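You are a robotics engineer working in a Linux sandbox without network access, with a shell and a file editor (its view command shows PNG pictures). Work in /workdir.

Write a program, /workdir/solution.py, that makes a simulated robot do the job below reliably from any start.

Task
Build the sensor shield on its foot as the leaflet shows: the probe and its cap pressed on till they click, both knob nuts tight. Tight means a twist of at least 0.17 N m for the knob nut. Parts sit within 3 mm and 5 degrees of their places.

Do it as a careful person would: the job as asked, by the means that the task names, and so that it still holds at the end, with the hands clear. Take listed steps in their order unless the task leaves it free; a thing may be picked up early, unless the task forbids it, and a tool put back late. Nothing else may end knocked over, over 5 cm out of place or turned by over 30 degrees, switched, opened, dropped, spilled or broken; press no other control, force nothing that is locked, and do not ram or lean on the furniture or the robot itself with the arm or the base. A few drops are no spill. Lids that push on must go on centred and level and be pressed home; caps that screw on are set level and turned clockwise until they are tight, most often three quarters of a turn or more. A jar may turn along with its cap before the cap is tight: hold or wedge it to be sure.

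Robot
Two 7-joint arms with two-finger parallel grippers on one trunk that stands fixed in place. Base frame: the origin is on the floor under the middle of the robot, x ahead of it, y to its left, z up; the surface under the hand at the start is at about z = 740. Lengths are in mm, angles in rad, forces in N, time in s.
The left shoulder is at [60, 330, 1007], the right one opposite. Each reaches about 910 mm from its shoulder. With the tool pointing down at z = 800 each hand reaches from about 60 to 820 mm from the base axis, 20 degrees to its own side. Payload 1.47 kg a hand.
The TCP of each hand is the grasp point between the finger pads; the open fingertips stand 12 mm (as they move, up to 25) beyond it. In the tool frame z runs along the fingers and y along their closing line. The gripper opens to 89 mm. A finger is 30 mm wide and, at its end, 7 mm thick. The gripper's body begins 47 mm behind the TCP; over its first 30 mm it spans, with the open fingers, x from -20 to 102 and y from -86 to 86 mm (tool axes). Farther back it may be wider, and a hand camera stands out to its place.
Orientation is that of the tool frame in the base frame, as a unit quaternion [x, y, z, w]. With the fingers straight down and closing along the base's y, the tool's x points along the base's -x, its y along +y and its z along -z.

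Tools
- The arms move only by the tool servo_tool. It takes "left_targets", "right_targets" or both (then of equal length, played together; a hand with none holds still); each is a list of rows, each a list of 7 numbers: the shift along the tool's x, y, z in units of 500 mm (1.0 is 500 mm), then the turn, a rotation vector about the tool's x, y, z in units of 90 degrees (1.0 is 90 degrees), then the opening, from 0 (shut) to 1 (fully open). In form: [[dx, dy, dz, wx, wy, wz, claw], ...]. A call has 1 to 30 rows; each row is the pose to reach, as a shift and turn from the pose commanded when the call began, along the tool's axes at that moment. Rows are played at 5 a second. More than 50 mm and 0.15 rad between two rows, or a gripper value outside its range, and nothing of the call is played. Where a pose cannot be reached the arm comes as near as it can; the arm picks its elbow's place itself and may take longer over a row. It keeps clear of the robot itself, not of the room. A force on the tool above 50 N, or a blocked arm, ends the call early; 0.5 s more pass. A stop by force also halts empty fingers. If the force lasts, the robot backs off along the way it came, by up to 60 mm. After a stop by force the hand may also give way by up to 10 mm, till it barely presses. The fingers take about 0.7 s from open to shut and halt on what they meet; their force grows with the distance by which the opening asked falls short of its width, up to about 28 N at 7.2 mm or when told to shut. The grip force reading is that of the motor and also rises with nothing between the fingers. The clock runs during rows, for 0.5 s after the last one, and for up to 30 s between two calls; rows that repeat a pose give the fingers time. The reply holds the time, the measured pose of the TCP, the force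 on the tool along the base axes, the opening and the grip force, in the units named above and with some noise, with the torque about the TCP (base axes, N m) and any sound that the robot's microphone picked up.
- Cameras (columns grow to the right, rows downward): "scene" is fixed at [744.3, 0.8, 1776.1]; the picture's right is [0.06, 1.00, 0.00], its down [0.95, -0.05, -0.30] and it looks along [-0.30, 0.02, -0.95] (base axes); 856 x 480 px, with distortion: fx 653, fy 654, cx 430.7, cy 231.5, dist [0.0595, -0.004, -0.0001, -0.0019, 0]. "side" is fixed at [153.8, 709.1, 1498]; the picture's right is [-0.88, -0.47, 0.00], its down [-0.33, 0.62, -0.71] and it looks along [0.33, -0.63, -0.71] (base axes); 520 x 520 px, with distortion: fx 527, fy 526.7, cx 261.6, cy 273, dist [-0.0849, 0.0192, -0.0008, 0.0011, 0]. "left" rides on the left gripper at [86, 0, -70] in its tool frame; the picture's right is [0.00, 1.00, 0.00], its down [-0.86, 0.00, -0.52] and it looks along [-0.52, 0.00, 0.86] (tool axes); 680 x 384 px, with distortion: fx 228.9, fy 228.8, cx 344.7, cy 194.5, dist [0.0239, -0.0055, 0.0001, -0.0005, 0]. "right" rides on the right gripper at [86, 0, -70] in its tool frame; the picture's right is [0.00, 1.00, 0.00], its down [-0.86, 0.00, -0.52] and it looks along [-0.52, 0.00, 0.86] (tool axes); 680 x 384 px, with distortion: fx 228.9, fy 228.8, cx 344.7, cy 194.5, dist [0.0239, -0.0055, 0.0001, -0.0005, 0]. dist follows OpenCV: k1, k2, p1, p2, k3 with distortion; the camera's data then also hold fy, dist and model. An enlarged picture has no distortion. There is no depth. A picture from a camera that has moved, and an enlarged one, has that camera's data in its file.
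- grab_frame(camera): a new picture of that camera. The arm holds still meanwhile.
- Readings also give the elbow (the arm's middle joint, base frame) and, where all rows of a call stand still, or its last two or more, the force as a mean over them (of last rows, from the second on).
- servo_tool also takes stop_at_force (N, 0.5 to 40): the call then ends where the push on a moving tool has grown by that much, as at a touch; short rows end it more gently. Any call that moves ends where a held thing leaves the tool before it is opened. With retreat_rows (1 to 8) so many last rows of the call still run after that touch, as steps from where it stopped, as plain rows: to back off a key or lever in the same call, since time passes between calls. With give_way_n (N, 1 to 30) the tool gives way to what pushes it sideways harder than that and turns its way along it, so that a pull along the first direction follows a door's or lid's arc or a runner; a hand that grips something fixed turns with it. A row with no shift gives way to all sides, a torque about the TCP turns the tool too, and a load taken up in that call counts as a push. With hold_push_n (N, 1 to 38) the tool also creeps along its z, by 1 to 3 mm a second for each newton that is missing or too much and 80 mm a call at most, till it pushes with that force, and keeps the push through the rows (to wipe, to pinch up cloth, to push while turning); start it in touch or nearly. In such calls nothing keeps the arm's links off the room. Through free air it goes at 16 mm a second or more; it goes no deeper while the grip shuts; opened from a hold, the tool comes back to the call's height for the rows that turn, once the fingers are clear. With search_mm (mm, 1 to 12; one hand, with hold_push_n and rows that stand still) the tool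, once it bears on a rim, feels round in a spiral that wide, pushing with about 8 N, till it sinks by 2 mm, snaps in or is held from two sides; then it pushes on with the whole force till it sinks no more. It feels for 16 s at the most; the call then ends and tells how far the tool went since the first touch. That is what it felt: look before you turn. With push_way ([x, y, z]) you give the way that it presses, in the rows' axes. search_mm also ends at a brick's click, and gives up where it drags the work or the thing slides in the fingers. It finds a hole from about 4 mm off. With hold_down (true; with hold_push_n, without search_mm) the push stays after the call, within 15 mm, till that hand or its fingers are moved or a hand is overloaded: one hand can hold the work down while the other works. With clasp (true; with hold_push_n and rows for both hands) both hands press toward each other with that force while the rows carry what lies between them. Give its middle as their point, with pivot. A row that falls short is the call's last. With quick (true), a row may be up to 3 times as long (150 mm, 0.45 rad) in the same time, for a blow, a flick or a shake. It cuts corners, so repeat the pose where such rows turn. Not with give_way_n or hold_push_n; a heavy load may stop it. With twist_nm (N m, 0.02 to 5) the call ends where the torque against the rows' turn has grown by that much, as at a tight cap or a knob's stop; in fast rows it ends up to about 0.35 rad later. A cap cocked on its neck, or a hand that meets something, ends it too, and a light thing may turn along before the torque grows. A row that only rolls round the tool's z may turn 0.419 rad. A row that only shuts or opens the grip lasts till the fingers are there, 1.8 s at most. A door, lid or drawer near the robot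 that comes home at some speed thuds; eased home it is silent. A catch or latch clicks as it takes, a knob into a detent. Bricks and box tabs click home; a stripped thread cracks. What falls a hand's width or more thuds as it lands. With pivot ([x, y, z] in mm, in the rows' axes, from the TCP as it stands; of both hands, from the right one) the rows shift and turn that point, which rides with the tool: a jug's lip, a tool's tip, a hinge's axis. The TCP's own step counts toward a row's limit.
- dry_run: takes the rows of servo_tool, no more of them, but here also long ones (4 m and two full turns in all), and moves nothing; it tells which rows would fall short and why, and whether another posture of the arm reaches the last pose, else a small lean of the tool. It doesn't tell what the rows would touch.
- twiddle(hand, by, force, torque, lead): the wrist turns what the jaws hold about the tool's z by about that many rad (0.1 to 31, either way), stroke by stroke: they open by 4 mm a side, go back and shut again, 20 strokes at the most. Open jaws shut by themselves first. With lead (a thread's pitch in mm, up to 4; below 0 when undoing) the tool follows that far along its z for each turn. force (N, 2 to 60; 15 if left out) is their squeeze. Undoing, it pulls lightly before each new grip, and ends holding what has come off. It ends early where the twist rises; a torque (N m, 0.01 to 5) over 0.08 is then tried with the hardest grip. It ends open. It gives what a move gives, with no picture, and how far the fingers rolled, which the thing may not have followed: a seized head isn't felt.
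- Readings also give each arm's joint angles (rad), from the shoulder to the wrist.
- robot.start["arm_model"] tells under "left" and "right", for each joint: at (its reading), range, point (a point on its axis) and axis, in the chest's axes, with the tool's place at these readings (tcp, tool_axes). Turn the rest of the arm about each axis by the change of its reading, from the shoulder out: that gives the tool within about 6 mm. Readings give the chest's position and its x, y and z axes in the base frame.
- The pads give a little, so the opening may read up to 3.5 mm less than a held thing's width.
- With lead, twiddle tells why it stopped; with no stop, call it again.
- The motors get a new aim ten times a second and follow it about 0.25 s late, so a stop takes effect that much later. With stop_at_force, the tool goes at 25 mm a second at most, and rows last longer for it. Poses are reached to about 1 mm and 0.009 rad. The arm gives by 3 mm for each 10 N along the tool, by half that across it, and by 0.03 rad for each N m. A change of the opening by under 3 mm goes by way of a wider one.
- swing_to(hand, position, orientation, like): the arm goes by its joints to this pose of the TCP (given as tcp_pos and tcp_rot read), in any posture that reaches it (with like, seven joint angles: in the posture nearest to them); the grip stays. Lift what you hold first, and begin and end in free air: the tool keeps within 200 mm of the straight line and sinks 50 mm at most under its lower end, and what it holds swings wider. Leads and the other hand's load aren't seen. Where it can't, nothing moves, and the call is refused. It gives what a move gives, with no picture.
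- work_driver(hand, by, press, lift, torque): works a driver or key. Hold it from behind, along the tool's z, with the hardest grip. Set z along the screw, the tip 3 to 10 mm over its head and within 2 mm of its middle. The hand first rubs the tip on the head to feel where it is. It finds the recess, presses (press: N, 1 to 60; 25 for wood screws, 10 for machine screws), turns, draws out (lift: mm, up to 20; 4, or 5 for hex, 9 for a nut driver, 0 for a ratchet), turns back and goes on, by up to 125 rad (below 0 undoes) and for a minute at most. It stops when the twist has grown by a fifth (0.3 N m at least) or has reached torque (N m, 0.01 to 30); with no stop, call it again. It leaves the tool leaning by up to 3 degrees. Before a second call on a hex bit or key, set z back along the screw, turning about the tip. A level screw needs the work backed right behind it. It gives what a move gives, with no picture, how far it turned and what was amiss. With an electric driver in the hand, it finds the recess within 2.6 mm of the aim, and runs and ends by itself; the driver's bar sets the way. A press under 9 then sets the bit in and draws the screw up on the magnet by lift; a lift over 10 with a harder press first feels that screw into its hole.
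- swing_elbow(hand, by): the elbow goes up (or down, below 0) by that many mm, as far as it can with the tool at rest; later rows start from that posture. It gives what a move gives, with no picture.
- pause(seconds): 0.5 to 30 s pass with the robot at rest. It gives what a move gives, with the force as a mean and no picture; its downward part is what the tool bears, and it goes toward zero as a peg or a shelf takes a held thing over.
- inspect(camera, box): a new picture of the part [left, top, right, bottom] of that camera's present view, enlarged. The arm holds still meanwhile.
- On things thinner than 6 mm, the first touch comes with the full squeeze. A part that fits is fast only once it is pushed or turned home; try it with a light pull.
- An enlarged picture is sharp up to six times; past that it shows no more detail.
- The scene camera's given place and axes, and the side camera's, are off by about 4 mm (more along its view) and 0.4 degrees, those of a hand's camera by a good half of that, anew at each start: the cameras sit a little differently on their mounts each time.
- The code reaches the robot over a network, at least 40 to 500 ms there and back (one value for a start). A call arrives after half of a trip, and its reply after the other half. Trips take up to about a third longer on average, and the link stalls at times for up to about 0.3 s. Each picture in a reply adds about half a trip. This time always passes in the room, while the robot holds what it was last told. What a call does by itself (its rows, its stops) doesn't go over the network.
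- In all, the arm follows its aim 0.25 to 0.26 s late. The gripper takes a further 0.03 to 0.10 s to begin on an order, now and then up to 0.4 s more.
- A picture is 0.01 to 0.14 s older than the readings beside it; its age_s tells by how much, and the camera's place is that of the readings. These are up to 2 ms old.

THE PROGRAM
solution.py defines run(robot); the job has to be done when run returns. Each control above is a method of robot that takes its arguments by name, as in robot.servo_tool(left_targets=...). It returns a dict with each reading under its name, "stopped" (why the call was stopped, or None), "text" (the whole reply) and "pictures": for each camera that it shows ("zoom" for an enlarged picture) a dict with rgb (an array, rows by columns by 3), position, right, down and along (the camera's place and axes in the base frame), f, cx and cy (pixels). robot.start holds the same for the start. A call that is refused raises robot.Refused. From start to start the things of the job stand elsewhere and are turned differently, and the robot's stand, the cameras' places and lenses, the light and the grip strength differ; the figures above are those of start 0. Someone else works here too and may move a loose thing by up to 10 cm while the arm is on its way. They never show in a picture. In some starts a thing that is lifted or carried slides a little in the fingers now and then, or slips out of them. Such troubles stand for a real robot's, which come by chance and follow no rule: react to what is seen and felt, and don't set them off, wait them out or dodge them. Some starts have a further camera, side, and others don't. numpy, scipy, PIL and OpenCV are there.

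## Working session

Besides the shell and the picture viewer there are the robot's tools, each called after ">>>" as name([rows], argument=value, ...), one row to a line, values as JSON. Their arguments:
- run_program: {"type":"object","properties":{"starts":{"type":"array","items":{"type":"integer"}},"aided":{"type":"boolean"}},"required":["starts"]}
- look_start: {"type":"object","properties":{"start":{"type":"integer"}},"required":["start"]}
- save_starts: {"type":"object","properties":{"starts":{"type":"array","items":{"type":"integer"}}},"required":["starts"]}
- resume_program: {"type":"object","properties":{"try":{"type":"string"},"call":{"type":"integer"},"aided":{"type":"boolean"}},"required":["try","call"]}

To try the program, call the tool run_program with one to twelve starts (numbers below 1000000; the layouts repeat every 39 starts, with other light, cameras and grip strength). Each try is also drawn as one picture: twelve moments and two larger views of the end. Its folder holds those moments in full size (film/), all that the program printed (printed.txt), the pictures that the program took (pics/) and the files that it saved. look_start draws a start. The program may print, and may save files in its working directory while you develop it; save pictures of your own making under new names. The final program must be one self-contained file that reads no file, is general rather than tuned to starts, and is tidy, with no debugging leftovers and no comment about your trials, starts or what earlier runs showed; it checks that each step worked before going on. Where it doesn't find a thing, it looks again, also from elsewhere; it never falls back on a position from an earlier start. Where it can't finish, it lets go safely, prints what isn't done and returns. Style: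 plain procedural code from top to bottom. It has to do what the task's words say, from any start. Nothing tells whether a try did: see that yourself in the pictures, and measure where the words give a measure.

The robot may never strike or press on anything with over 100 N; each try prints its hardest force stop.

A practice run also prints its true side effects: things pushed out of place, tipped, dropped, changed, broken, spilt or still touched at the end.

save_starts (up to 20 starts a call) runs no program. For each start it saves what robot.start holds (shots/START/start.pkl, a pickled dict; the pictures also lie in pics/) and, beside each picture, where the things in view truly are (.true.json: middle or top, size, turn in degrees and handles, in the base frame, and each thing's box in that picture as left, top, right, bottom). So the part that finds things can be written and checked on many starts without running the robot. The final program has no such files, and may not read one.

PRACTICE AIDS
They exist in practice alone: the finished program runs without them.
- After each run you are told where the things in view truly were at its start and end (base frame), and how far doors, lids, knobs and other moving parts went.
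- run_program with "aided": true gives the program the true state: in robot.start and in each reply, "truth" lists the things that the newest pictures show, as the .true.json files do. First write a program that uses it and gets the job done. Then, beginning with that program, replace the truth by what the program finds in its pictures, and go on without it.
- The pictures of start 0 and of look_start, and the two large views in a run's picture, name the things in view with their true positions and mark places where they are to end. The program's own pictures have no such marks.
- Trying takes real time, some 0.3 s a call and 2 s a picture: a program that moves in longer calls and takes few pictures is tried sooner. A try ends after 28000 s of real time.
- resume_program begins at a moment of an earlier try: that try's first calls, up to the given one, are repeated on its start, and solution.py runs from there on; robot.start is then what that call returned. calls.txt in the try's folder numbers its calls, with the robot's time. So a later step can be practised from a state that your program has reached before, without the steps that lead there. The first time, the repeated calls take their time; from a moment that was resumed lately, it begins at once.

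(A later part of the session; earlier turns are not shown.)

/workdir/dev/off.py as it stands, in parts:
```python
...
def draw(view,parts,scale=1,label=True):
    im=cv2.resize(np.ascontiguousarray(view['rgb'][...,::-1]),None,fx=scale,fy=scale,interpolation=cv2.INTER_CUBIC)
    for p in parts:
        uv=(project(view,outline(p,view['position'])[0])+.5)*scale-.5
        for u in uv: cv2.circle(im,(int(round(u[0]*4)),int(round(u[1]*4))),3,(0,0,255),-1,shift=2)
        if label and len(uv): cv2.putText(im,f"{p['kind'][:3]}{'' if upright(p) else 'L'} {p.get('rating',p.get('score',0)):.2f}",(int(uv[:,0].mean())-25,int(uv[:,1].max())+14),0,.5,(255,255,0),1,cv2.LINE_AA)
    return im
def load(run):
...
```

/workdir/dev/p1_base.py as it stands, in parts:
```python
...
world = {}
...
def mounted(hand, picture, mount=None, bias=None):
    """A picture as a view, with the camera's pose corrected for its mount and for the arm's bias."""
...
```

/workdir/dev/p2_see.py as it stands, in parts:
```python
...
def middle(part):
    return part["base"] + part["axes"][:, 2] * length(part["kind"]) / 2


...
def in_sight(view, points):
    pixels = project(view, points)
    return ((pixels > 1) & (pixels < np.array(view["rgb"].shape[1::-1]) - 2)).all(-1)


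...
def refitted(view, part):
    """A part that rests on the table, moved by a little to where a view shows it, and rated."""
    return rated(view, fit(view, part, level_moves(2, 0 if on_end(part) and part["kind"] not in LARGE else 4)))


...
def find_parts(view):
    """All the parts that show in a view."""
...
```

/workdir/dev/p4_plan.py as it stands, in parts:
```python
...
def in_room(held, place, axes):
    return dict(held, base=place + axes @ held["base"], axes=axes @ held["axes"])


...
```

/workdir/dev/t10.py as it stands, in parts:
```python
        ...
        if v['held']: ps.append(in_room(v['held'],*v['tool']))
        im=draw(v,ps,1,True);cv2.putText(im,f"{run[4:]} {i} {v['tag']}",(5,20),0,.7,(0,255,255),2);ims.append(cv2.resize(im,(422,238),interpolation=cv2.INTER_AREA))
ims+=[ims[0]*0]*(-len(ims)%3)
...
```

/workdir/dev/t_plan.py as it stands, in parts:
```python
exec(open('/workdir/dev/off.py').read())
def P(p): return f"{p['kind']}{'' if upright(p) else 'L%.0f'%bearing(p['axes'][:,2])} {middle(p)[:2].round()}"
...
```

```bash
cd /workdir; echo == 74; sed -n '/^do_step.*built 18/,$p' runs/025_start74/o.txt | grep -v "^settle\|^route" | cut -c1-230 | head -32; echo == 75; sed -n '/^do_step.*built 18/,$p' runs/025_start75/o.txt | grep -v "^settle\|^route\|^seen_in" | cut -c1-210 | head -90
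```

```text
== 74
do_step t858 c632 v122 checkpoint 17 built 18 real 1264

look_closely t869 c637 v123 nut [ 700.2 -200.2  749. ] 0.57 -> nut [ 699.5 -199.6  749. ] 0.49 n2
line_up t869 c637 v123 right nut [ 699.5 -199.6  749. ] 0.49 take yaw 180 tilt 0 bite 41 -> screw  yaw 180 tilt 0 cost 1.9
seen_in_hand t876 c642 v124  d [-1.   0.1 -0. ] rot [ 0. -0. -0.] score 0.37 offset [-0.88  1.29  1.54]
pick_up t877 c643 v124 w 21.4 held [-1.   0.1 31.8]
shift_foot t881 c646 v125  [-0.18  0.72] -0.10 -> [529.41  71.89] 89.9
seen_in_hand t882 c648 v126  d [0.  0.  0.1] rot [ 0. -0.  0.] score 0.36 offset [-0.89  1.16  1.45]
   > lower<peck<screw_on [891.8, 658] [529.8 108.7 898.3] F [-0.5, -1.0, -0.7] T [-0.03, 0.01, 0.0] w 21.4 row 7: FORCE {}
peck t892 c658 v126 off [-0.7 -0.3  7.4] F [-0.5, -1.0, -0.7] w 21.4
   > twiddle<run_down<screw_on [910.5, 659] [531.8 107.7 896.4] F [0.5, -0.4, -0.5] T [-0.01, 0.02, 0.01] w 0.1 the grip shut on nothing {'fingers rolled': 2.094, 'strokes': 2}
   > twiddle<screw_on<put [912.6, 660] [531.8 107.7 896.4] F [0.1, 0.7, -0.1] T [-0.03, -0.01, 0.06] w 0.1 the jaws are shut, and hold nothing {'fingers rolled': 0.0, 'strokes': 0}
 TROUBLE in screw_on [912.6, 660] the nut does not run down
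look_closely t952 c668 v128 nutL-150 [516.8 150.2 762.4] 0.39 -> None n2
look_closely t992 c674 v130 nutL-151 [516.4 149.9 762.4] 0.42 -> None n2
look_closely t1032 c680 v132 nutL-152 [516.1 150.  762.4] 0.42 -> None n2
look_closely t1073 c686 v134 nutL-150 [516.3 149.8 762.4] 0.41 -> None n2
look_closely t1112 c692 v136 nutL-152 [516.4 149.6 762.4] 0.42 -> None n2
look_closely t1153 c699 v139 nutL-151 [516.2 149.9 762.4] 0.42 -> None n2
look_closely t1193 c705 v141 nutL-152 [516.2 149.7 762.4] 0.42 -> None n2
look_closely t1232 c711 v143 nutL-150 [516.5 150.1 762.4] 0.41 -> None n2
look_closely t1270 c717 v145 nutL-151 [516.6 149.9 762.4] 0.41 -> None n2
look_closely t1310 c723 v147 nutL-151 [516.4 149.7 762.4] 0.42 -> None n2
look_closely t1350 c729 v149 nutL-150 [516.6 149.9 762.4] 0.41 -> None n2
look_closely t1389 c735 v151 nutL-150 [516.6 149.9 762.4] 0.42 -> None n2
 TROUBLE in line_up [1395.0, 739] no nut is found that a hand can take
 TROUBLE in do_step [1395.0, 739] no nut is found that a hand can take
look_closely t1430 c742 v154 nutL-150 [516.6 149.8 762.4] 0.42 -> None n2
look_closely t1468 c748 v156 nutL-152 [516.6 149.9 762.4] 0.43 -> None n2
look_closely t1508 c754 v158 nutL-150 [516.6 149.9 762.4] 0.42 -> None n2
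look_closely t1546 c760 v160 nutL-151 [516.7 150.1 762.4] 0.42 -> None n2
look_closely t1586 c766 v162 nutL-150 [516.6 149.9 762.4] 0.41 -> None n2
== 75
do_step t993 c746 v125 checkpoint 17 built 18 real 1414

look_closely t1008 c752 v126 nut [431.3 -12.8 760. ] 0.47 -> nut [432.4 -13.  760. ] 0.44 n2
line_up t1008 c752 v126 left nut [432.4 -13.  760. ] 0.44 take yaw 30 tilt 0 bite 41 -> screw  yaw 60 tilt 0 cost 1.8
pick_up t1016 c759 v127 w 21.4 held [ 0.1 -0.1 32.6]
shift_foot t1018 c762 v128  [ 0.44 -0.94] 0.09 -> [529.92 171.72] 90.0
   > lower<peck<screw_on [1026.4, 771] [530.1 209.3 897.4] F [1.0, -0.3, 0.7] T [-0.01, 0.03, -0.04] w 21.4 row 7: FORCE {}
peck t1026 c771 v129 off [0.3 0.3 5.7] F [1.0, -0.3, 0.7] w 21.4
   > twiddle<run_down<screw_on [1096.2, 772] [530.  209.2 894.1] F [-0.9, -0.1, -0.6] T [-0.01, 0.03, 0.0] w 32.5  {'fingers rolled': 19.722, 'strokes': 7}
   > twiddle<run_down<screw_on [1170.4, 773] [529.7 209.5 891. ] F [-0.6, -0.4, 0.0] T [-0.03, -0.02, 0.05] w 32.6 the twist at the wrist rose to the torque asked for {'fingers rolled': 17.558, 'strokes': 8}
screw_on t1170 c773 v129 off [-0.2  0.8 -0.7] F [-0.6, -0.4, 0.0] w 32.6
sits_right t1172 c776 v130 True
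do_step t1172 c776 v130 checkpoint 18 built 19 real 1721

look_closely t1179 c780 v131 nut [701.3 -87.2 749. ] 0.51 -> nut [701.7 -85.6 749. ] 0.44 n1
line_up t1179 c780 v131 right nut [701.7 -85.6 749. ] 0.44 take yaw 0 tilt 0 bite 41 -> screw  yaw 0 tilt 0 cost 1.8
pick_up t1188 c789 v132 w 21.0 held [-1.1 -0.  32.7]
shift_foot t1190 c792 v133  [-1.53  2.06] 0.53 -> [528.39 173.78] 90.6
   > lower<peck<screw_on [1194.5, 796] [527.9 137.  901.5] F [-1.2, 0.3, 1.3] T [-0.02, -0.02, 0.02] w 21.0 row 7: FORCE {}
shift_foot t1197 c799 v135  [ 2.5  -1.44] -0.00 -> [530.89 172.34] 90.6
peck t1209 c811 v136 off [-0.1 -0.2  6.1] F [-1.6, -1.6, 3.9] w 21.0
   > twiddle<run_down<screw_on [1270.5, 812] [531.2 134.6 895.7] F [-0.4, -0.3, -0.3] T [0.02, -0.02, 0.01] w 32.5  {'fingers rolled': 21.118, 'strokes': 7}
   > twiddle<run_down<screw_on [1344.1, 813] [530.9 134.6 893.3] F [0.2, 0.1, 0.0] T [0.0, 0.0, 0.0] w 32.9 the twist at the wrist rose to the torque asked for {'fingers rolled': 16.947, 'strokes': 8}
screw_on t1344 c813 v136 off [-1.1 -1.9  1.6] F [0.2, 0.1, 0.0] w 32.9
sits_right t1346 c816 v137 True
do_step t1346 c816 v137 checkpoint 19 built 20 real 2017

shift_foot t1349 c818 v138  [-0.31 -0.22] 0.47 -> [530.58 172.12] 91.0
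come_over t1352 c821 v138 right -1
   > turn_nut<tighten<with_retries [1362.4, 824] [533.5 135.9 887.5] F [1.4, 1.5, 0.5] T [-0.13, -0.07, -0.14] w 21.0 row 25: the torque grew by the amount asked {}
   > turn_nut<tighten<with_retries [1365.0, 825] [534.  135.7 887.1] F [0.3, -0.6, 8.4] T [0.09, 0.12, 0.14] w 21.7  {}
tighten t1367 c827 v138 -1
follow_rods t1378 c833 v139 FAILED
follow_rods t1380 c835 v140 FAILED
follow_rods t1383 c837 v141 FAILED
shift_foot t1386 c840 v142  [ -3.84 -95.54] 58.00 -> [526.74  76.58] 149.0
shift_foot t1386 c840 v142  [ 0.22 -0.53] 2.71 -> [526.95  76.05] 151.8
find_tower t1386 c840 v142 
shift_foot t1391 c842 v143  [0.25 0.27] -0.20 -> [527.2   76.32] 151.6
come_over t1394 c844 v143 left -2
   > turn_nut<tighten<with_retries [1403.6, 847] [494.4  93.6 889.1] F [0.6, 0.0, -0.6] T [0.1, -0.05, -0.11] w 21.4 row 23: the torque grew by the amount asked {}
   > turn_nut<tighten<with_retries [1406.2, 848] [494.4  93.7 889. ] F [-5.7, 3.2, 13.3] T [0.24, 0.2, 0.15] w 21.4  {}
tighten t1409 c850 v143 -2
shift_foot t1413 c853 v144  [-0.06 -0.19] 0.06 -> [527.14  76.13] 151.6
come_over t1416 c856 v144 left -1
   > turn_nut<tighten<with_retries [1422.2, 859] [560.3  57.5 887.1] F [1.3, 1.2, 0.4] T [-0.01, 0.1, -0.1] w 21.3 row 15: the torque grew by the amount asked {}
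   > turn_nut<tighten<with_retries [1424.8, 860] [561.   55.9 886.3] F [-3.1, 0.4, 9.3] T [0.05, 0.05, 0.23] w 22.4  {}
tighten t1427 c862 v144 -1
shift_foot t1430 c865 v145  [0.34 0.03] -0.15 -> [527.48  76.17] 151.5
come_over t1432 c867 v145 left -2
   > turn_nut<tighten<with_retries [1438.9, 870] [496.3  91.5 887.2] F [1.1, -0.1, -0.3] T [0.03, -0.03, -0.25] w 21.3 row 19: the torque grew by the amount asked {}
   > turn_nut<tighten<with_retries [1441.5, 871] [496.1  91.  887.1] F [-6.5, 1.5, 12.8] T [0.09, 0.19, 0.31] w 21.3  {}
tighten t1444 c873 v145 -2
real 2228 sim [1450.3, 877]
```

```bash
cd /workdir && cat > dev/t18.py <<'EOF'
# show views with held/known parts: RUN:i,j
exec(open('/workdir/dev/off.py').read())
ims=[]
for a in sys.argv[1:]:
    run,sel=a.split(':');V=load('runs/'+run)
    for i in map(int,sel.split(',')):
        v=V[i];v=dict(v,**{k:x for k,x in mounted(v['hand'],v['picture'],v['mount'],v['bias']).items() if k in('position','axes','tool')});ps=[p for p in v['known']+v['built'][-2:] if in_sight(v,middle(p)[None])[0]]
        if v['held']: ps.append(in_room(v['held'],*v['tool']))
        im=draw(v,ps,1,False);cv2.putText(im,f"{run[4:]} {i} {v['tag']}",(5,20),0,.7,(0,255,255),2);ims.append(cv2.resize(im,(422,238),interpolation=cv2.INTER_AREA))
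ims+=[ims[0]*0]*(-len(ims)%3)
cv2.imwrite('m.png',np.vstack([np.hstack(ims[i:i+3]) for i in range(0,len(ims),3)]))
EOF
python dev/t18.py 025_start74:124,125,126,127,128,129 025_start75:138,139,142; sed -n 826,836p runs/025_start75/calls.txt | cut -c1-260; ls runs/025_start75/film
```

```text
826 1366.6 s servo_tool
827 1367.3 s servo_tool
828 1370.1 s swing_to
829 1372.6 s swing_to
830 1375.1 s swing_to
831 1377.2 s swing_to
832 1378.5 s swing_to
833 1378.6 s inspect
834 1380.4 s swing_to
835 1380.4 s inspect
836 1383.2 s swing_to
00_0s.png
01_62s.png
02_130s.png
03_162s.png
04_240s.png
05_333s.png
06_459s.png
07_633s.png
08_877s.png
09_1024s.png
10_1271s.png
11_1450s.png
```

View /workdir/m.png

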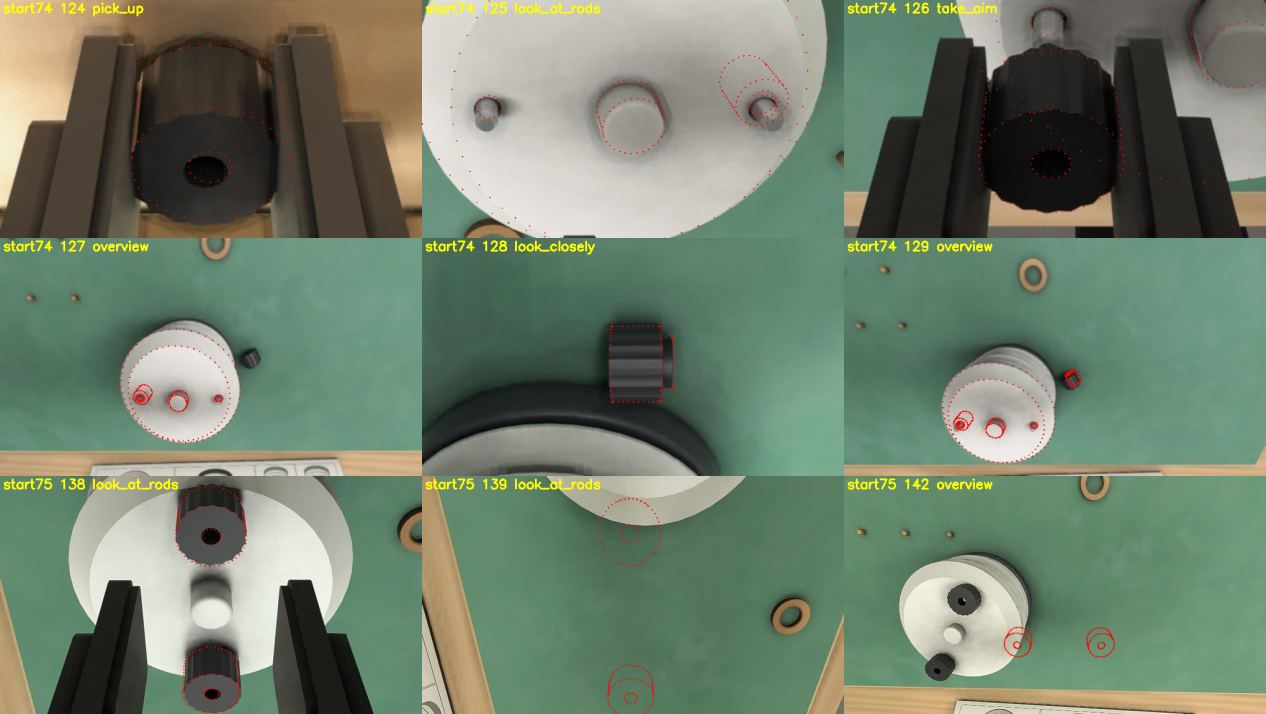

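```bash
cd /workdir && grep -B2 "^find_tower" runs/0[12]*/o.txt | grep shift_foot | awk 'NR%2==1' | cut -c1-120; sed -n '/^tighten t1367/,/^find_tower/p' runs/025_start75/o.txt | cut -c1-250; cat > /tmp/t.py <<'EOF'
exec(open('/workdir/dev/off.py').read())
V=load('runs/025_start74');v=V[128];world['built']=v['built']
print([(p['kind'],middle(p).round(),round(p['rating'],2)) for p in find_parts(v)])
p=[p for p in v['known'] if p['kind']=='nut' and middle(p)[1]>100][0];print(refitted(v,p)['rating'])
EOF
python /tmp/t.py; grep -h "TROUBLE in pick_up" -B3 runs/025_*/o.txt | grep -v "^settle" | cut -c1-200
```

```text
runs/016_start14/o.txt-shift_foot t627 c391 v84  [ 0.84 -0.84] -2.00 -> [534.13 120.76] 89.6
runs/016_start14/o.txt-shift_foot t797 c512 v104  [-0.24  0.  ] 2.00 -> [532.63 122.04] 93.9
runs/016_start14/o.txt-shift_foot t895 c560 v115  [-0.36  0.6 ] -2.00 -> [532.79 122.18] 89.6
runs/016_start4/o.txt-shift_foot t815 c524 v100  [-0.84 -0.6 ] -2.00 -> [530.08 119.53] 88.1
runs/018_start17/o.txt-shift_foot t863 c630 v116  [ -0.84 -14.04] -14.00 -> [477.88 106.62] 75.9
runs/018_start18/o.txt-shift_foot t397 c261 v55  [ 19.2  -21.96] -14.00 -> [650.19  -2.2 ] 76.0
runs/018_start18/o.txt-shift_foot t524 c349 v73  [-13.8    2.04] -18.00 -> [635.55   1.15] 58.3
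runs/018_start18/o.txt-shift_foot t1409 c794 v143  [-77.86  -4.66] 6.00 -> [558.59  -0.63] 66.7
runs/018_start2/o.txt-shift_foot t520 c346 v77  [  5.04 -16.8 ] -6.00 -> [586.16   3.28] 84.1
runs/021_start27/o.txt-shift_foot t323 c143 v33  [-35.88  60.36] -90.00 -> [392.77  31.69] 0.0
runs/021_start31/o.txt-shift_foot t230 c85 v26  [26.64 16.8 ] 66.00 -> [607.05  37.74] 156.0
runs/021_start31/o.txt-shift_foot t327 c119 v32  [12.  26.4] 66.00 -> [619.24  63.86] -142.3
runs/025_start75/o.txt-shift_foot t1386 c840 v142  [ -3.84 -95.54] 58.00 -> [526.74  76.58] 149.0
tighten t1367 c827 v138 -1
follow_rods t1378 c833 v139 FAILED
follow_rods t1380 c835 v140 FAILED
follow_rods t1383 c837 v141 FAILED
shift_foot t1386 c840 v142  [ -3.84 -95.54] 58.00 -> [526.74  76.58] 149.0
shift_foot t1386 c840 v142  [ 0.22 -0.53] 2.71 -> [526.95  76.05] 151.8
find_tower t1386 c840 v142 
[('spacer', array([513., 152., 758.]), 0.29)]
0.2686598781485289
seen_in_hand t163 c82 v24  d [-0.  0. -0.] rot [-0. -0.  0.] score 0.00 offset [ 0.11 -1.3   0.8 ]
 TROUBLE in pick_up [162.9, 82] the cap is not between the fingers
--
seen_in_hand t682 c382 v76  d [ 0. -0. -0.] rot [ 0. -0.  0.] score 0.00 offset [ 0.72 -0.    1.07]
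 TROUBLE in pick_up [681.7, 382] the spacer is not between the fingers
--
seen_in_hand t211 c93 v24  d [-0.  0.  0.] rot [ 0. -0.  0.] score 0.00 offset [ 0.88 -0.12  0.96]
 TROUBLE in pick_up [211.2, 93] the cap is not between the fingers
--
   > pick_up<do_step<with_retries [1216.0, 642] [ 640.9 -319.5  776.9] F [0.0, 0.3, 0.4] T [-0.02, 0.02, 0.03] w 23.6 row 8: FORCE {}
seen_in_hand t1218 c644 v117  d [-0. -0. -0.] rot [-0.  0.  0.] score 0.00 offset [1.03 0.33 0.91]
   > roll_out<pick_up<do_step [1225.8, 647] [ 616.  -319.4  777.1] F [0.5, -0.1, -0.3] T [0.03, 0.02, -0.01] w 14.7 row 8: FORCE {}
 TROUBLE in pick_up [1230.6, 648] the spacer is not between the fingers
--
   > pick_up<do_step<with_retries [1323.8, 671] [ 671.2 -319.6  776.4] F [0.5, -0.3, 0.8] T [0.0, 0.01, -0.03] w 23.8 row 8: FORCE {}
seen_in_hand t1325 c673 v123  d [0. 0. 0.] rot [ 0. -0. -0.] score 0.00 offset [1.01 0.14 0.5 ]
   > roll_out<pick_up<do_step [1333.2, 676] [ 645.7 -318.9  776.5] F [1.0, -0.4, 0.4] T [0.03, 0.0, 0.01] w 14.7 row 8: FORCE {}
 TROUBLE in pick_up [1338.0, 677] the spacer is not between the fingers
--
seen_in_hand t306 c167 v26  d [-0. -0.  0.] rot [ 0. -0. -0.] score 0.00 offset [-0.17 -1.52  1.06]
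 TROUBLE in pick_up [306.5, 167] the cap is not between the fingers
```

```bash
cd /workdir; ls; wc -l dev/p[1-5]_*.py; cat dev/p5_work.py
```

```text
bak
dev
m.png
m1.png
pics
runs
shots
solution.py
start0
  259 dev/p1_base.py
  440 dev/p2_see.py
  315 dev/p3_map.py
  295 dev/p4_plan.py
  589 dev/p5_work.py
 1898 total


# ---------------------------------------------------------------- keeping track of the loose parts

KIT = {"probe": 1, "cap": 1, "spacer": 10, "ring": 4, "roof": 1, "nut": 2}


def in_plain_view(view, part, heights):
    """Whether neither the picture's edge, nor the fingers, nor a taller thing hides some of a part."""
    points = outline(part, view["position"])[0]
    line = np.linspace(middle(part), view["position"], 80)
    line = line[np.linalg.norm((line - middle(part))[:, :2], axis=1) > radius(part["kind"]) + length(part["kind"]) / 2 + 4]
    return bool(in_sight(view, points).mean() > 0.95 and past_fingers(view, points).mean() > 0.75
                and (line[:, 2] > heights[cells(line)]).all())


def update_parts(view):
    """Bring the list of loose parts up to date with what a view shows."""
    heights = height_map()[0]
    plain, hidden, glimpsed = [], [], []
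    for part in loose_parts(view):
        (plain if in_plain_view(view, part, heights) else glimpsed).append(part)
    for part in world["parts"]:
        if in_plain_view(view, part, heights):
            plain.append(refitted(view, part))
        else:
            hidden.append(part)
    plain = sorted((part for part in plain if part["rating"] > 0.15), key=lambda part: -part["rating"])
    world["parts"] = distinct(plain + hidden + [part for part in glimpsed if part["rating"] > 0.3])


def forget(part):
    world["parts"] = [other for other in world["parts"] if not overlap(other, part)]


def tally(kind):
    return sum(part["kind"] == kind and part["rating"] > 0.2 for part in world["parts"] + world["built"][1:])


def missing(kind):
    return tally(kind) < KIT[kind]


def search_for(kind, hand, point):
    """Look round a point for a part that is not where it was, then over the whole table."""
    for view in overview_and_details(hand, point):
        update_parts(view)
    if missing(kind):
        take_stock(survey(overview_and_details))


def look_closely(move):
    """Look at a move's part from close by; gives the part as it shows there, or None."""
    hand, part = move["hand"], move["part"]
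    make_way_for(hand)
    try:
        travel(hand, move["lookout"], move["axes"])
    except Trouble as trouble:
        print(f"Choosing another way to the {part['kind']}: {trouble}.")
        world["failed"].append((move["place"], move["axes"]))
        return None
    view = look_at(hand, bulk(part), radius(part["kind"]) + 35)
    readings = [refitted(view, part)] + [other for other in find_parts(view) if overlap(other, part)]
    if part["kind"] not in LARGE:
        readings.append(small_part(view, project(view, bulk(part)), part["kind"]))
    seen = max(readings, key=lambda reading: reading["rating"])
    update_parts(view)
    forget(part)
    if seen["rating"] > 0.16:
        forget(seen)
        world["parts"].append(seen)
    return seen if seen["rating"] > 0.16 and seen["kind"] == part["kind"] else None


def line_up(goals):
    """Choose the next move, and look at its part until the picture bears the choice out."""
    kind, move, surveys = goals[0]["kind"], None, 0
    for _ in range(12):
        move = move or next_move([part for part in world["parts"] if part["kind"] == kind], goals)
        if move is None:
            if surveys == 2:
                break
            surveys += 1
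            take_stock(survey(overview_and_details))
            continue
        last, part = move, look_closely(move)
        move = part and best_move(part, last["goals"], last["total"] + 3)
        if part is None and missing(last["part"]["kind"]):
            search_for(last["part"]["kind"], last["hand"], middle(last["part"]))
        if move and move["hand"] == last["hand"] and np.linalg.norm(turn_between(move["axes"], last["axes"])) < 0.6:
            return move
    raise Trouble(f"no {kind} is found that a hand can take")


# ---------------------------------------------------------------- keeping track of the foot

def rod_marks():
    """What shows where each rod is: its tip, or the nut on it."""
    return [next((part for part in world["built"] if part["kind"] == "nut" and overlap(part, rod)), rod) for rod in world["rods"]]


def carried(part, old, new, angle):
    """A part after a level move that takes one point to another and turns by an angle about it."""
    spin = turn(np.radians(angle) * UP)
    return dict(part, base=old + (new - old) * [1, 1, 0] + spin @ (part["base"] - old), axes=spin @ part["axes"])


def shift_foot(old, new, angle):
    """Note that the foot has moved, with all that is on it or on its way there."""
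    for name in ("built", "rods"):
        world[name] = [carried(part, old, new, angle) for part in world[name]]
    for arm in (world[hand] for hand in HANDS):
        if arm["goal"] and arm["goal"]["how"] != "rest":
            arm["goal"] = carried(arm["goal"], old, new, angle)


def follow_rods(view, reach):
    """Note where the foot stands, if a view shows both its rods near where they were."""
    seen = [scan(view, mark, reach, 0.025) for mark in rod_marks()]
    old, new = (np.array([mark["base"] for mark in marks]) for marks in (rod_marks(), seen))
    if min(mark["score"] for mark in seen) < 0.18 or abs(np.linalg.norm((new[0] - new[1])[:2]) - 2 * ROD_SPAN) > 1.0:
        return False
    shift_foot(old.mean(0), new.mean(0), (bearing(new[0] - new[1]) - bearing(old[0] - old[1]) + 180) % 360 - 180)
    return True


def find_tower(hand):
    """Find the foot anew from well above, by the uppermost large part on it and by the rods."""
    steps = np.mgrid[-120:121:3, -120:121:3].reshape(2, -1).T
    moves = np.column_stack([steps, np.zeros((len(steps), 4))])
    for shift in (0, -110, 110):
        top = [part for part in world["built"] if part["kind"] in LARGE][-1]
        view = overview(hand, top["base"] + [0, shift, 0])
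        values, shares, _ = evidence(view, top, moves, 5)
        places = distinct([moved(top, move) for move in moves[np.argsort(-(values @ shares))[:200]]])[:3]
        guesses = [(fit(view, place, level_moves(3))["base"], angle) for place in places for angle in range(-90, 90, 4)]
        base, angle = max(guesses, key=lambda guess: sum(
            fit(view, carried(mark, top["base"], *guess), level_moves(2), 2)["score"] for mark in rod_marks()))
        shift_foot(top["base"], base, angle)
        if follow_rods(view, 3):
            return
        shift_foot(base, top["base"], -angle)
    raise Trouble("the rods are not in sight")


def shows_rods(hand, place, axes):
    """Whether the camera would see both rods well, past the fingers and what they hold."""
    view, held = view_from(hand, place, axes), world[hand]["held"]
    points = np.vstack([middle(mark) + (radius(mark["kind"]) + 6) * np.vstack([np.eye(3), -np.eye(3)]) for mark in rod_marks()])
    if held and silhouette(view, in_room(held, place, axes))[tuple(np.clip(project(view, points), 0, [679, 383]).astype(int).T[::-1])].any():
        return False
    return bool(in_sight(view, points).all() and past_fingers(view, points).all() and unit(view["position"] - points)[:, 2].min() > 0.6)


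def rod_lookouts(hand, place, axes):
    """Free poses near a given one from which the camera sees both rods, the nearest first."""
    heights, points = height_map()[1], riding_points(hand)
    for distance, rise, angle in itertools.product((0, 35, 70, 105, 135), (0, 40), range(0, 360, 45)):
        spot = place + distance * heading(angle) + rise * UP
        if ((distance or not angle) and shows_rods(hand, spot, axes) and headroom(heights, points, spot, axes) > 15
                and posture(hand, spot, axes) is not None):
            yield spot, axes


def look_at_rods(hand, poses):
    """Whether a look from near one of some poses, or else from over the foot, shows the rods near where they were."""
    over = world["built"][0]["base"] + (ROD_TOP + 75) * UP
    poses = poses + [(over, attitude(bearing(over - shoulder(hand)) + yaw)) for yaw in (0, 70, -70)]
    lookouts = (lookout for pose in poses for lookout in itertools.islice(rod_lookouts(hand, *pose), 0, 4, 3))
    for place, axes in itertools.islice(lookouts, 3):
        travel(hand, place, axes)
        if follow_rods(look_at(hand, [middle(mark) for mark in rod_marks()], 18), 5):
            return True
    return False


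def check_foot(hand, place, axes):
    """See where the foot now stands, from near a pose over it."""
    if not look_at_rods(hand, [(place, axes)]):
        find_tower(hand)
        if not look_at_rods(hand, []):
            raise Trouble("the rods do not show from close by")


# ---------------------------------------------------------------- taking a part

def glide(hand, place, axes, width=None):
    """A short straight move, raised where something is in the way, with the fingers going to a width."""
    heights, points = height_map()[1], np.vstack([riding_points(hand), hand_points(round(width or opening(hand)))])
    start, start_axes = tool(hand)
    spin = turn_between(start_axes, axes)
    if np.linalg.norm(spin) > 0.7 or np.linalg.norm((place - start)[:2]) > 170 or not within_reach(hand, place, axes):
        travel(hand, place, axes)
    else:
        way = [(start + share * (place - start), turn(share * spin) @ start_axes) for share in np.linspace(0, 1, 20)]
        rise = 5 - min(headroom(heights, points, *pose) for pose in way)
        if rise > 0:
            travel(hand, place, axes)
    if slide(hand, place, axes, width, rest=2)["stopped"]:
        raise Trouble(f"the {hand} hand was stopped on its way")


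def holds(hand):
    held = world[hand]["held"]
    return held is not None and -3.5 < opening(hand) - grip_width(held) < 1.5


def seen_in_hand(view, held, spread):
    """How a view shows the held part; spread says how far it may have shifted along each of the base's axes."""
    part, side = in_room(held, *view["tool"]), view["tool"][1][:, 1]
    across = np.cross(side, unit(middle(part) - view["position"]))
    shifts = [np.r_[2.5 * max(spread) * across, 0, 0, 0], np.r_[0.8 * side, 0, 0, 0]]
    seen = fit(view, part, shifts, pull=0.2)
    tipped = fit(view, seen, shifts + [np.r_[0, 0, 0, 0.35 * side]], pull=0.2)
    if tipped["score"] > 1.15 * seen["score"] + 0.03:
        seen = tipped
    if seen["kind"] in LARGE:
        seen = turned_to_holes(view, seen)
    ray, shift = unit(middle(seen) - view["position"]) / spread, (middle(seen) - middle(part)) / spread
    return in_tool(moved(seen, np.r_[-(shift @ ray) / (ray @ ray) * ray * spread, 0, 0, 0]), *view["tool"])


def roll_out(hand, part):
    """Sweep the fingertips over a lying part that they cannot get hold of, to roll it towards more room."""
    way = way_out(part)
    nudge(hand, 12 * UP, width=15, rest=3)
    if not nudge(hand, -25 * way, stop_at_force=5)["stopped"]:
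        nudge(hand, -14.5 * UP, stop_at_force=3, step=2)
        nudge(hand, 75 * way, stop_at_force=12, step=4)


def pick_up(move):
    hand, part, place, axes = move["hand"], move["part"], move["place"], move["axes"]
    points = np.vstack([hand_points(round(opening(hand))), hand_points(round(move["width"]))])
    over = place + UP * max(0.0, 7 - headroom(height_map()[1], points, place, axes))
    glide(hand, over, axes, move["width"])
    settle(hand, over, axes, 0.7)
    if not nudge(hand, place - over, stop_at_force=4, step=2 if move["pinch"] else 45)["stopped"]:
        settle(hand, place, axes, 1.0)
    if tool(hand)[0][2] > place[2] + 2.5 + move["pinch"]:
        raise Trouble(f"the fingers met something on their way to the {part['kind']}")
    slide(hand, width=0)
    view = look_at(hand, outline(part, tool(hand)[0] + axes @ CAMERA_PLACE)[0], 6)
    forget(part)
    held = world[hand]["held"] = seen_in_hand(view, squared_up(in_tool(part, *tool(hand))), np.array([1.2, 1.2, 0.2]))
    askew = not holds(hand) and 0.45 * grip_width(held) < opening(hand) < move["width"] - 1
    if askew:
        held["felt width"] = opening(hand) + 0.5
    if holds(hand) and nudge(hand, 20 * UP, **{"stop_at_force": 12} if askew else {})["stopped"]:
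        world[hand]["held"] = None
    if not holds(hand):
        if move["pinch"] and not on_end(part) and not by_the_ends(held):
            roll_out(hand, part)
        raise Trouble(f"the {part['kind']} is not between the fingers")
    if askew and move["goal"]["how"] != "rest":
        raise Trouble(f"the {part['kind']} sits askew between the fingers")


# ---------------------------------------------------------------- putting a part

# Where to aim in turn, in mm along and across the pads, when a part does not go on.
TRIES = ((0, 0), (0, 0), (1.3, 0), (-1.3, 0), (0, 1.3), (0, -1.3), (2.6, 0), (-2.6, 0))


def held_part(hand):
    return in_room(world[hand]["held"], *tool(hand))


def height_over(hand):
    """How far the held part is above its goal."""
    return float(middle(held_part(hand))[2] - middle(world[hand]["goal"])[2])


def over_goal(hand, height):
    place, axes = tool_pose(world[hand]["held"], world[hand]["goal"])
    return place + height * UP, axes


def lower(hand, height, force, step=1.5):
    """Bring the held part down to a height over its goal, in short rows, so that a touch ends the move gently."""
    return nudge(hand, (height - height_over(hand)) * UP, stop_at_force=force, step=step)


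def check_grip(hand):
    if not holds(hand):
        raise Trouble(f"the {world[hand]['held']['kind']} has left the fingers")


def take_aim(hand, offset=np.zeros(3)):
    """See how the part sits in the fingers, and bring it to just over where its goal begins to guide it."""
    arm = world[hand]
    check_grip(hand)
    view = look_at(hand, outline(held_part(hand), view_from(hand, *tool(hand))["position"])[0], 8)
    arm["held"] = seen_in_hand(view, arm["held"], np.array([0.4, 0.4, 3.0]))
    place, axes = over_goal(hand, arm["goal"]["entry"] + 3)
    lenient = dict(arm["goal"], **{"may fall": arm["goal"]["may fall"] + 2})
    if not within_reach(hand, place, axes) or not way_to_put(arm["held"], lenient, height_map()):
        raise Trouble(f"the {arm['held']['kind']} has shifted too far in the fingers")
    slide(hand, place + offset, axes, stop_at_force=5)
    settle(hand, place + offset, axes, 0.35)


def peck(hand, height, depth, force):
    """Lower the held part over a rod, towards a height; where it bears on the tip, lift it and try a little to one side."""
    arm = world[hand]
    side = tool(hand)[1][:, 1]
    for ahead, aside in TRIES:
        take_aim(hand, ahead * np.cross(side, UP) + aside * side)
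        lower(hand, height, force)
        check_grip(hand)
        excess = height_over(hand) - arm["goal"]["entry"]
        if excess < -depth:
            return
        ray = middle(held_part(hand)) - view_from(hand, *tool(hand))["position"]
        arm["held"] = in_tool(moved(held_part(hand), np.r_[-ray / ray[2] * (excess - np.clip(excess, -3, 0.5)), 0, 0, 0]), *tool(hand))
        nudge(hand, 22 * UP)
        check_foot(hand, *tool(hand))
        glide(hand, *over_goal(hand, arm["goal"]["entry"] + 12))
    raise Trouble(f"the {arm['held']['kind']} does not go over the rod")


def yielding(hand, rise):
    """Move the tool up or down a little, and give way to what pushes it sideways; gives the upward force on it."""
    for shift in (rise, 0.0, 0.0, 0.0):
        force = np.array(world[hand + "_wrist_force"]) * [1, 1, 0]
        if shift or np.linalg.norm(force) > 2.0:
            nudge(hand, 0.3 * (force - np.clip(force, -0.4, 0.4)) + shift * UP, rest=2)
    return world[hand + "_wrist_force"][2]


def push_home(hand, clicks):
    """Push straight down till so many catches have clicked, then ease off without pulling; tells whether they hold."""
    force = world[hand + "_wrist_force"][2]
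    for _ in range(28):
        if force < (3 if world["clicks"] >= clicks else 20):
            force = yielding(hand, -1.0)
    for _ in range(16):
        if force > 5:
            force = yielding(hand, 1.2)
    return world["clicks"] >= clicks


def feel_down(hand):
    """Let the held part find its way down to its seat under a light push; tells whether it got near."""
    for _ in range(3):
        if height_over(hand) > 3.5:
            lower(hand, 2, 4, 1.0)
    if height_over(hand) > 3.5 and world["clicks"] < 1:
        slide(hand, rest=4, hold_push_n=12, search_mm=3, push_way=(-tool(hand)[1][2]).tolist())
    for _ in range(8):
        if height_over(hand) > 3.5 and yielding(hand, -1.2) > 7:
            break
    check_grip(hand)
    return height_over(hand) < 5


def press_on(hand):
    """Press the held part on till it clicks."""
    arm, clicks = world[hand], len(world["built"])
    side = tool(hand)[1][:, 1]
    for ahead, aside in TRIES[:6]:
        take_aim(hand, ahead * np.cross(side, UP) + aside * side)
        if feel_down(hand) and (push_home(hand, clicks) or push_home(hand, clicks)):
            return
        lower(hand, ROD_TOP + MAT_Z + 20 - arm["goal"]["base"][2], 25)
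        check_foot(hand, *tool(hand))
        glide(hand, *over_goal(hand, arm["goal"]["entry"] + 12))
    raise Trouble(f"the {arm['held']['kind']} does not click home")


def thread_on(hand):
    """Lower the held part over the rods as far as the hand has room."""
    arm = world[hand]

    def lowest():
        way = way_to_put(arm["held"], dict(arm["goal"], **{"may fall": np.inf}), height_map())
        return way["put place"][2] - over_goal(hand, 0)[0][2] if way else arm["goal"]["may fall"]

    peck(hand, max(lowest(), arm["goal"]["entry"] - 11), 7, 10)
    for _ in range(3):
        if height_over(hand) > lowest() + 1.5:
            lower(hand, lowest(), 8, 4.0)
    if height_over(hand) > arm["goal"]["may fall"] + 4:
        raise Trouble(f"the {arm['held']['kind']} sticks on the rod")


def twiddle(hand, angle):
    """Turn a nut on its rod, stroke by stroke; gives how far the fingers rolled, and what stopped them."""
    reply = call("twiddle", hand=hand, by=angle, force=15.0, torque=0.07 if angle > 0 else 0.4, lead=float(np.sign(angle)))
    world[hand]["aim"] = reading(hand)
    world[hand]["claw"] = 0.0 if holds(hand) else opening(hand) / FULL_OPENING
    return reply.get("fingers rolled", 0.0), reply["stopped"] or ""


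def run_down(hand):
    """Spin a nut down its rod; tells whether it came to bear after about as many turns as the free thread has."""
    rolled = 0.0
    for _ in range(6):
        more, stop = twiddle(hand, 22.0)
        rolled += more
        if "twist" in stop and rolled > 30:
            return True
        if "nothing" in stop or rolled > 65:
            break
    return False


def screw_on(hand):
    """Set the held nut on its rod and run it down to the roof; one that binds or does not take comes off again."""
    peck(hand, world[hand]["goal"]["entry"] - 7, 1.8, 7)
    if not run_down(hand):
        for _ in range(6):
            if "nothing" in twiddle(hand, -22.0)[1] or holds(hand):
                raise Trouble("the nut does not run down")
        run_down(hand)


def set_down(hand):
    check_grip(hand)
    lower(hand, -6, 3)


def let_go(hand):
    """Open the fingers a little and go straight up, clear of everything."""
    arm = world[hand]
    width = (grip_width(arm["held"]) if arm["held"] else opening(hand)) + RELEASE
    slide(hand, width=max(width, opening(hand)), rest=1)
    arm["held"] = arm["goal"] = None
    nudge(hand, UP * max(20.0, 25 - headroom(height_map()[1], hand_points(round(width)), *tool(hand))), step=30)


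def shows_in_place(hand, goal):
    view = look_at(hand, middle(goal), radius(goal["kind"]) + 20)
    seen = fit(view, goal, level_moves(2) + [[0, 0, 2.5, 0, 0, 0]])
    apart = np.linalg.norm(project(view, middle(seen)) - project(view, middle(goal))) * pixel_size(view, middle(goal))
    return seen["score"] > 0.25 and apart < 2.5


def sits_right(hand, goal):
    """Whether a picture, from here or else from further up, shows a part in its place."""
    if shows_in_place(hand, goal):
        return True
    slide(hand, width=FULL_OPENING)
    check_foot(hand, *tool(hand))
    return shows_in_place(hand, world["built"][-1])


def put(hand, goal):
    arm = world[hand]
    arm["goal"] = goal
    if goal["how"] == "rest":
        travel(hand, *over_goal(hand, 15))
    else:
        check_foot(hand, *over_goal(hand, max(goal["entry"], MAT_Z + ROD_TOP - goal["base"][2]) + 20))
        glide(hand, *over_goal(hand, goal["entry"] + 12))
    {"press": press_on, "thread": thread_on, "screw": screw_on, "rest": set_down}[goal["how"]](hand)
    goal = arm["goal"]
    world["parts" if goal["how"] == "rest" else "built"].append(goal.get("end", goal))
    let_go(hand)
    if goal["how"] != "rest" and not sits_right(hand, goal):
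        take_stock(survey(overview_and_details))
        if tally(goal["kind"]) > KIT[goal["kind"]]:
            world["built"].pop()
            raise Trouble(f"the {goal['kind']} has fallen off")
        world["unseen"].append(goal["kind"])


def rest_for(hand):
    """Poses on free spots in which the hand can set down what it holds, the best first."""
    part, maps = held_part(hand), height_map()
    ways = [way_to_put(world[hand]["held"], goal, maps) for spot in free_spots(part)
            for stand in (1, 0, -1) for goal in rests(part["kind"], spot, stand)]
    ways = sorted(filter(None, ways), key=lambda way: way["put cost"])
    return (way["goal"] for way in ways if posture(hand, way["put place"], way["put axes"]) is not None)


def free_hand(hand):
    """Set down what a hand still holds, on a free spot or else where it is, and lift the hand clear."""
    if holds(hand):
        nudge(hand, UP * max(0.0, MAT_Z + ROD_TOP + 15 - bottom(held_part(hand))), step=20)
        for goal in itertools.islice(rest_for(hand), 0, 9, 3):
            try:
                return put(hand, goal)
            except Trouble as trouble:
                print(f"Setting the {goal['kind']} down another way: {trouble}.")
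            if not holds(hand):
                break
    if holds(hand):
        nudge(hand, UP * (TABLE_Z - bottom(held_part(hand))), stop_at_force=4, step=15)
    if not world[hand]["parked"]:
        let_go(hand)


def do_step(index):
    """Bring one part to its place, by way of a free spot if need be."""
    for _ in range(8):
        if len(world["built"]) > index + 1:
            return
        name, goals = steps(world["built"][0])[index]
        move = line_up(goals)
        try:
            pick_up(move)
            put(move["hand"], move["goal"])
        except Trouble as trouble:
            print(f"Trying {name} again: {trouble}.")
            world["failed"].append((move["place"], move["axes"]))
            where = tool(move["hand"])[0]
            free_hand(move["hand"])
            search_for(move["part"]["kind"], move["hand"], where)
    if len(world["built"]) <= index + 1:
        raise Trouble(f"{name} does not get to its place")


# ---------------------------------------------------------------- going over what is built

def come_over(index, height, width):
    """Bring a hand, fingers down and across the rods' line, to a height over a part on the foot; gives the hand."""
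    place, yaw = world["built"][index]["base"] + height * UP, bearing(world["built"][0]["axes"][:, 0])
    for hand, skew, half in itertools.product(sorted(HANDS, key=lambda hand: world[hand]["parked"]), (0, 30, -30), (0, 180)):
        poses = [(place + rise * UP, attitude(yaw + skew + half - spin)) for rise, spin in ((30, 0), (-25, 0), (-25, 80))]
        if all(posture(hand, *pose) is not None for pose in poses):
            make_way_for(hand)
            check_foot(hand, *poses[0])
            place = world["built"][index]["base"] + height * UP
            glide(hand, place, poses[0][1], width)
            settle(hand, place, poses[0][1], 0.5)
            return hand
    raise Trouble(f"no hand reaches the {world['built'][index]['kind']}")


def turn_nut(hand, angle, **options):
    """Turn the held nut clockwise, pushing down so that the foot stays put; gives the reply."""
    rows = [[0, 0, 0, 0, 0, row * 0.04, 0] for row in [0] * 7 + list(range(1, int(angle / (0.04 * np.pi / 2)) + 1))]
    reply = call("servo_tool", **{hand + "_targets": rows}, hold_push_n=12, **options)
    world[hand]["aim"] = reading(hand)
    return reply


def tighten(index):
    """Turn a nut that is run down till the wrist feels more than the twist asked for, and then a little more."""
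    for twist in (0.26, 0.26, 0.24, 0.22, 0.21, 0.2):
        hand = come_over(index, GRIPS["nut"][3] + fingertip(GRIPS["nut"][2]) + 20, GRIPS["nut"][2] + 10)
        nudge(hand, -20 * UP, stop_at_force=5)
        world[hand]["held"] = in_tool(world["built"][index], *tool(hand))
        try:
            slide(hand, width=0)
            check_grip(hand)
            tight = "torque" in (turn_nut(hand, 1.15, twist_nm=twist)["stopped"] or "")
            if tight:
                turn_nut(hand, 0.2)
                return
        finally:
            let_go(hand)
    raise Trouble("a nut does not come tight")


def with_retries(action, *arguments):
    for _ in range(2):
        try:
            return action(*arguments)
        except Trouble as trouble:
            print(f"Trying again: {trouble}.")
    return action(*arguments)


def run(robot):
    begin(robot)
    undone = [name for name, _ in steps(standing("foot", np.zeros(3)))] + ["the tightening of the nuts"]
    try:
        with_retries(get_bearings)
        for index in range(len(undone) - 1):
            with_retries(do_step, index)
            undone.pop(0)
        for index in (-1, -2, -1, -2):
            with_retries(tighten, index)
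        undone.pop(0)
    except Trouble as trouble:
        print(f"Stopped: {trouble}.")
    try:
        for hand in HANDS:
            free_hand(hand)
            park(hand)
    except Trouble as trouble:
        print(f"While clearing the hands: {trouble}.")
    if world["clicks"] < 2:
        undone.append("the clicks of the probe and its cap")
    for kind in world["unseen"]:
        print(f"A {kind} was put on, but no picture showed it in its place.")
    print("Not done: " + ", ".join(undone) + "." if undone else "The sensor shield is built.")
```

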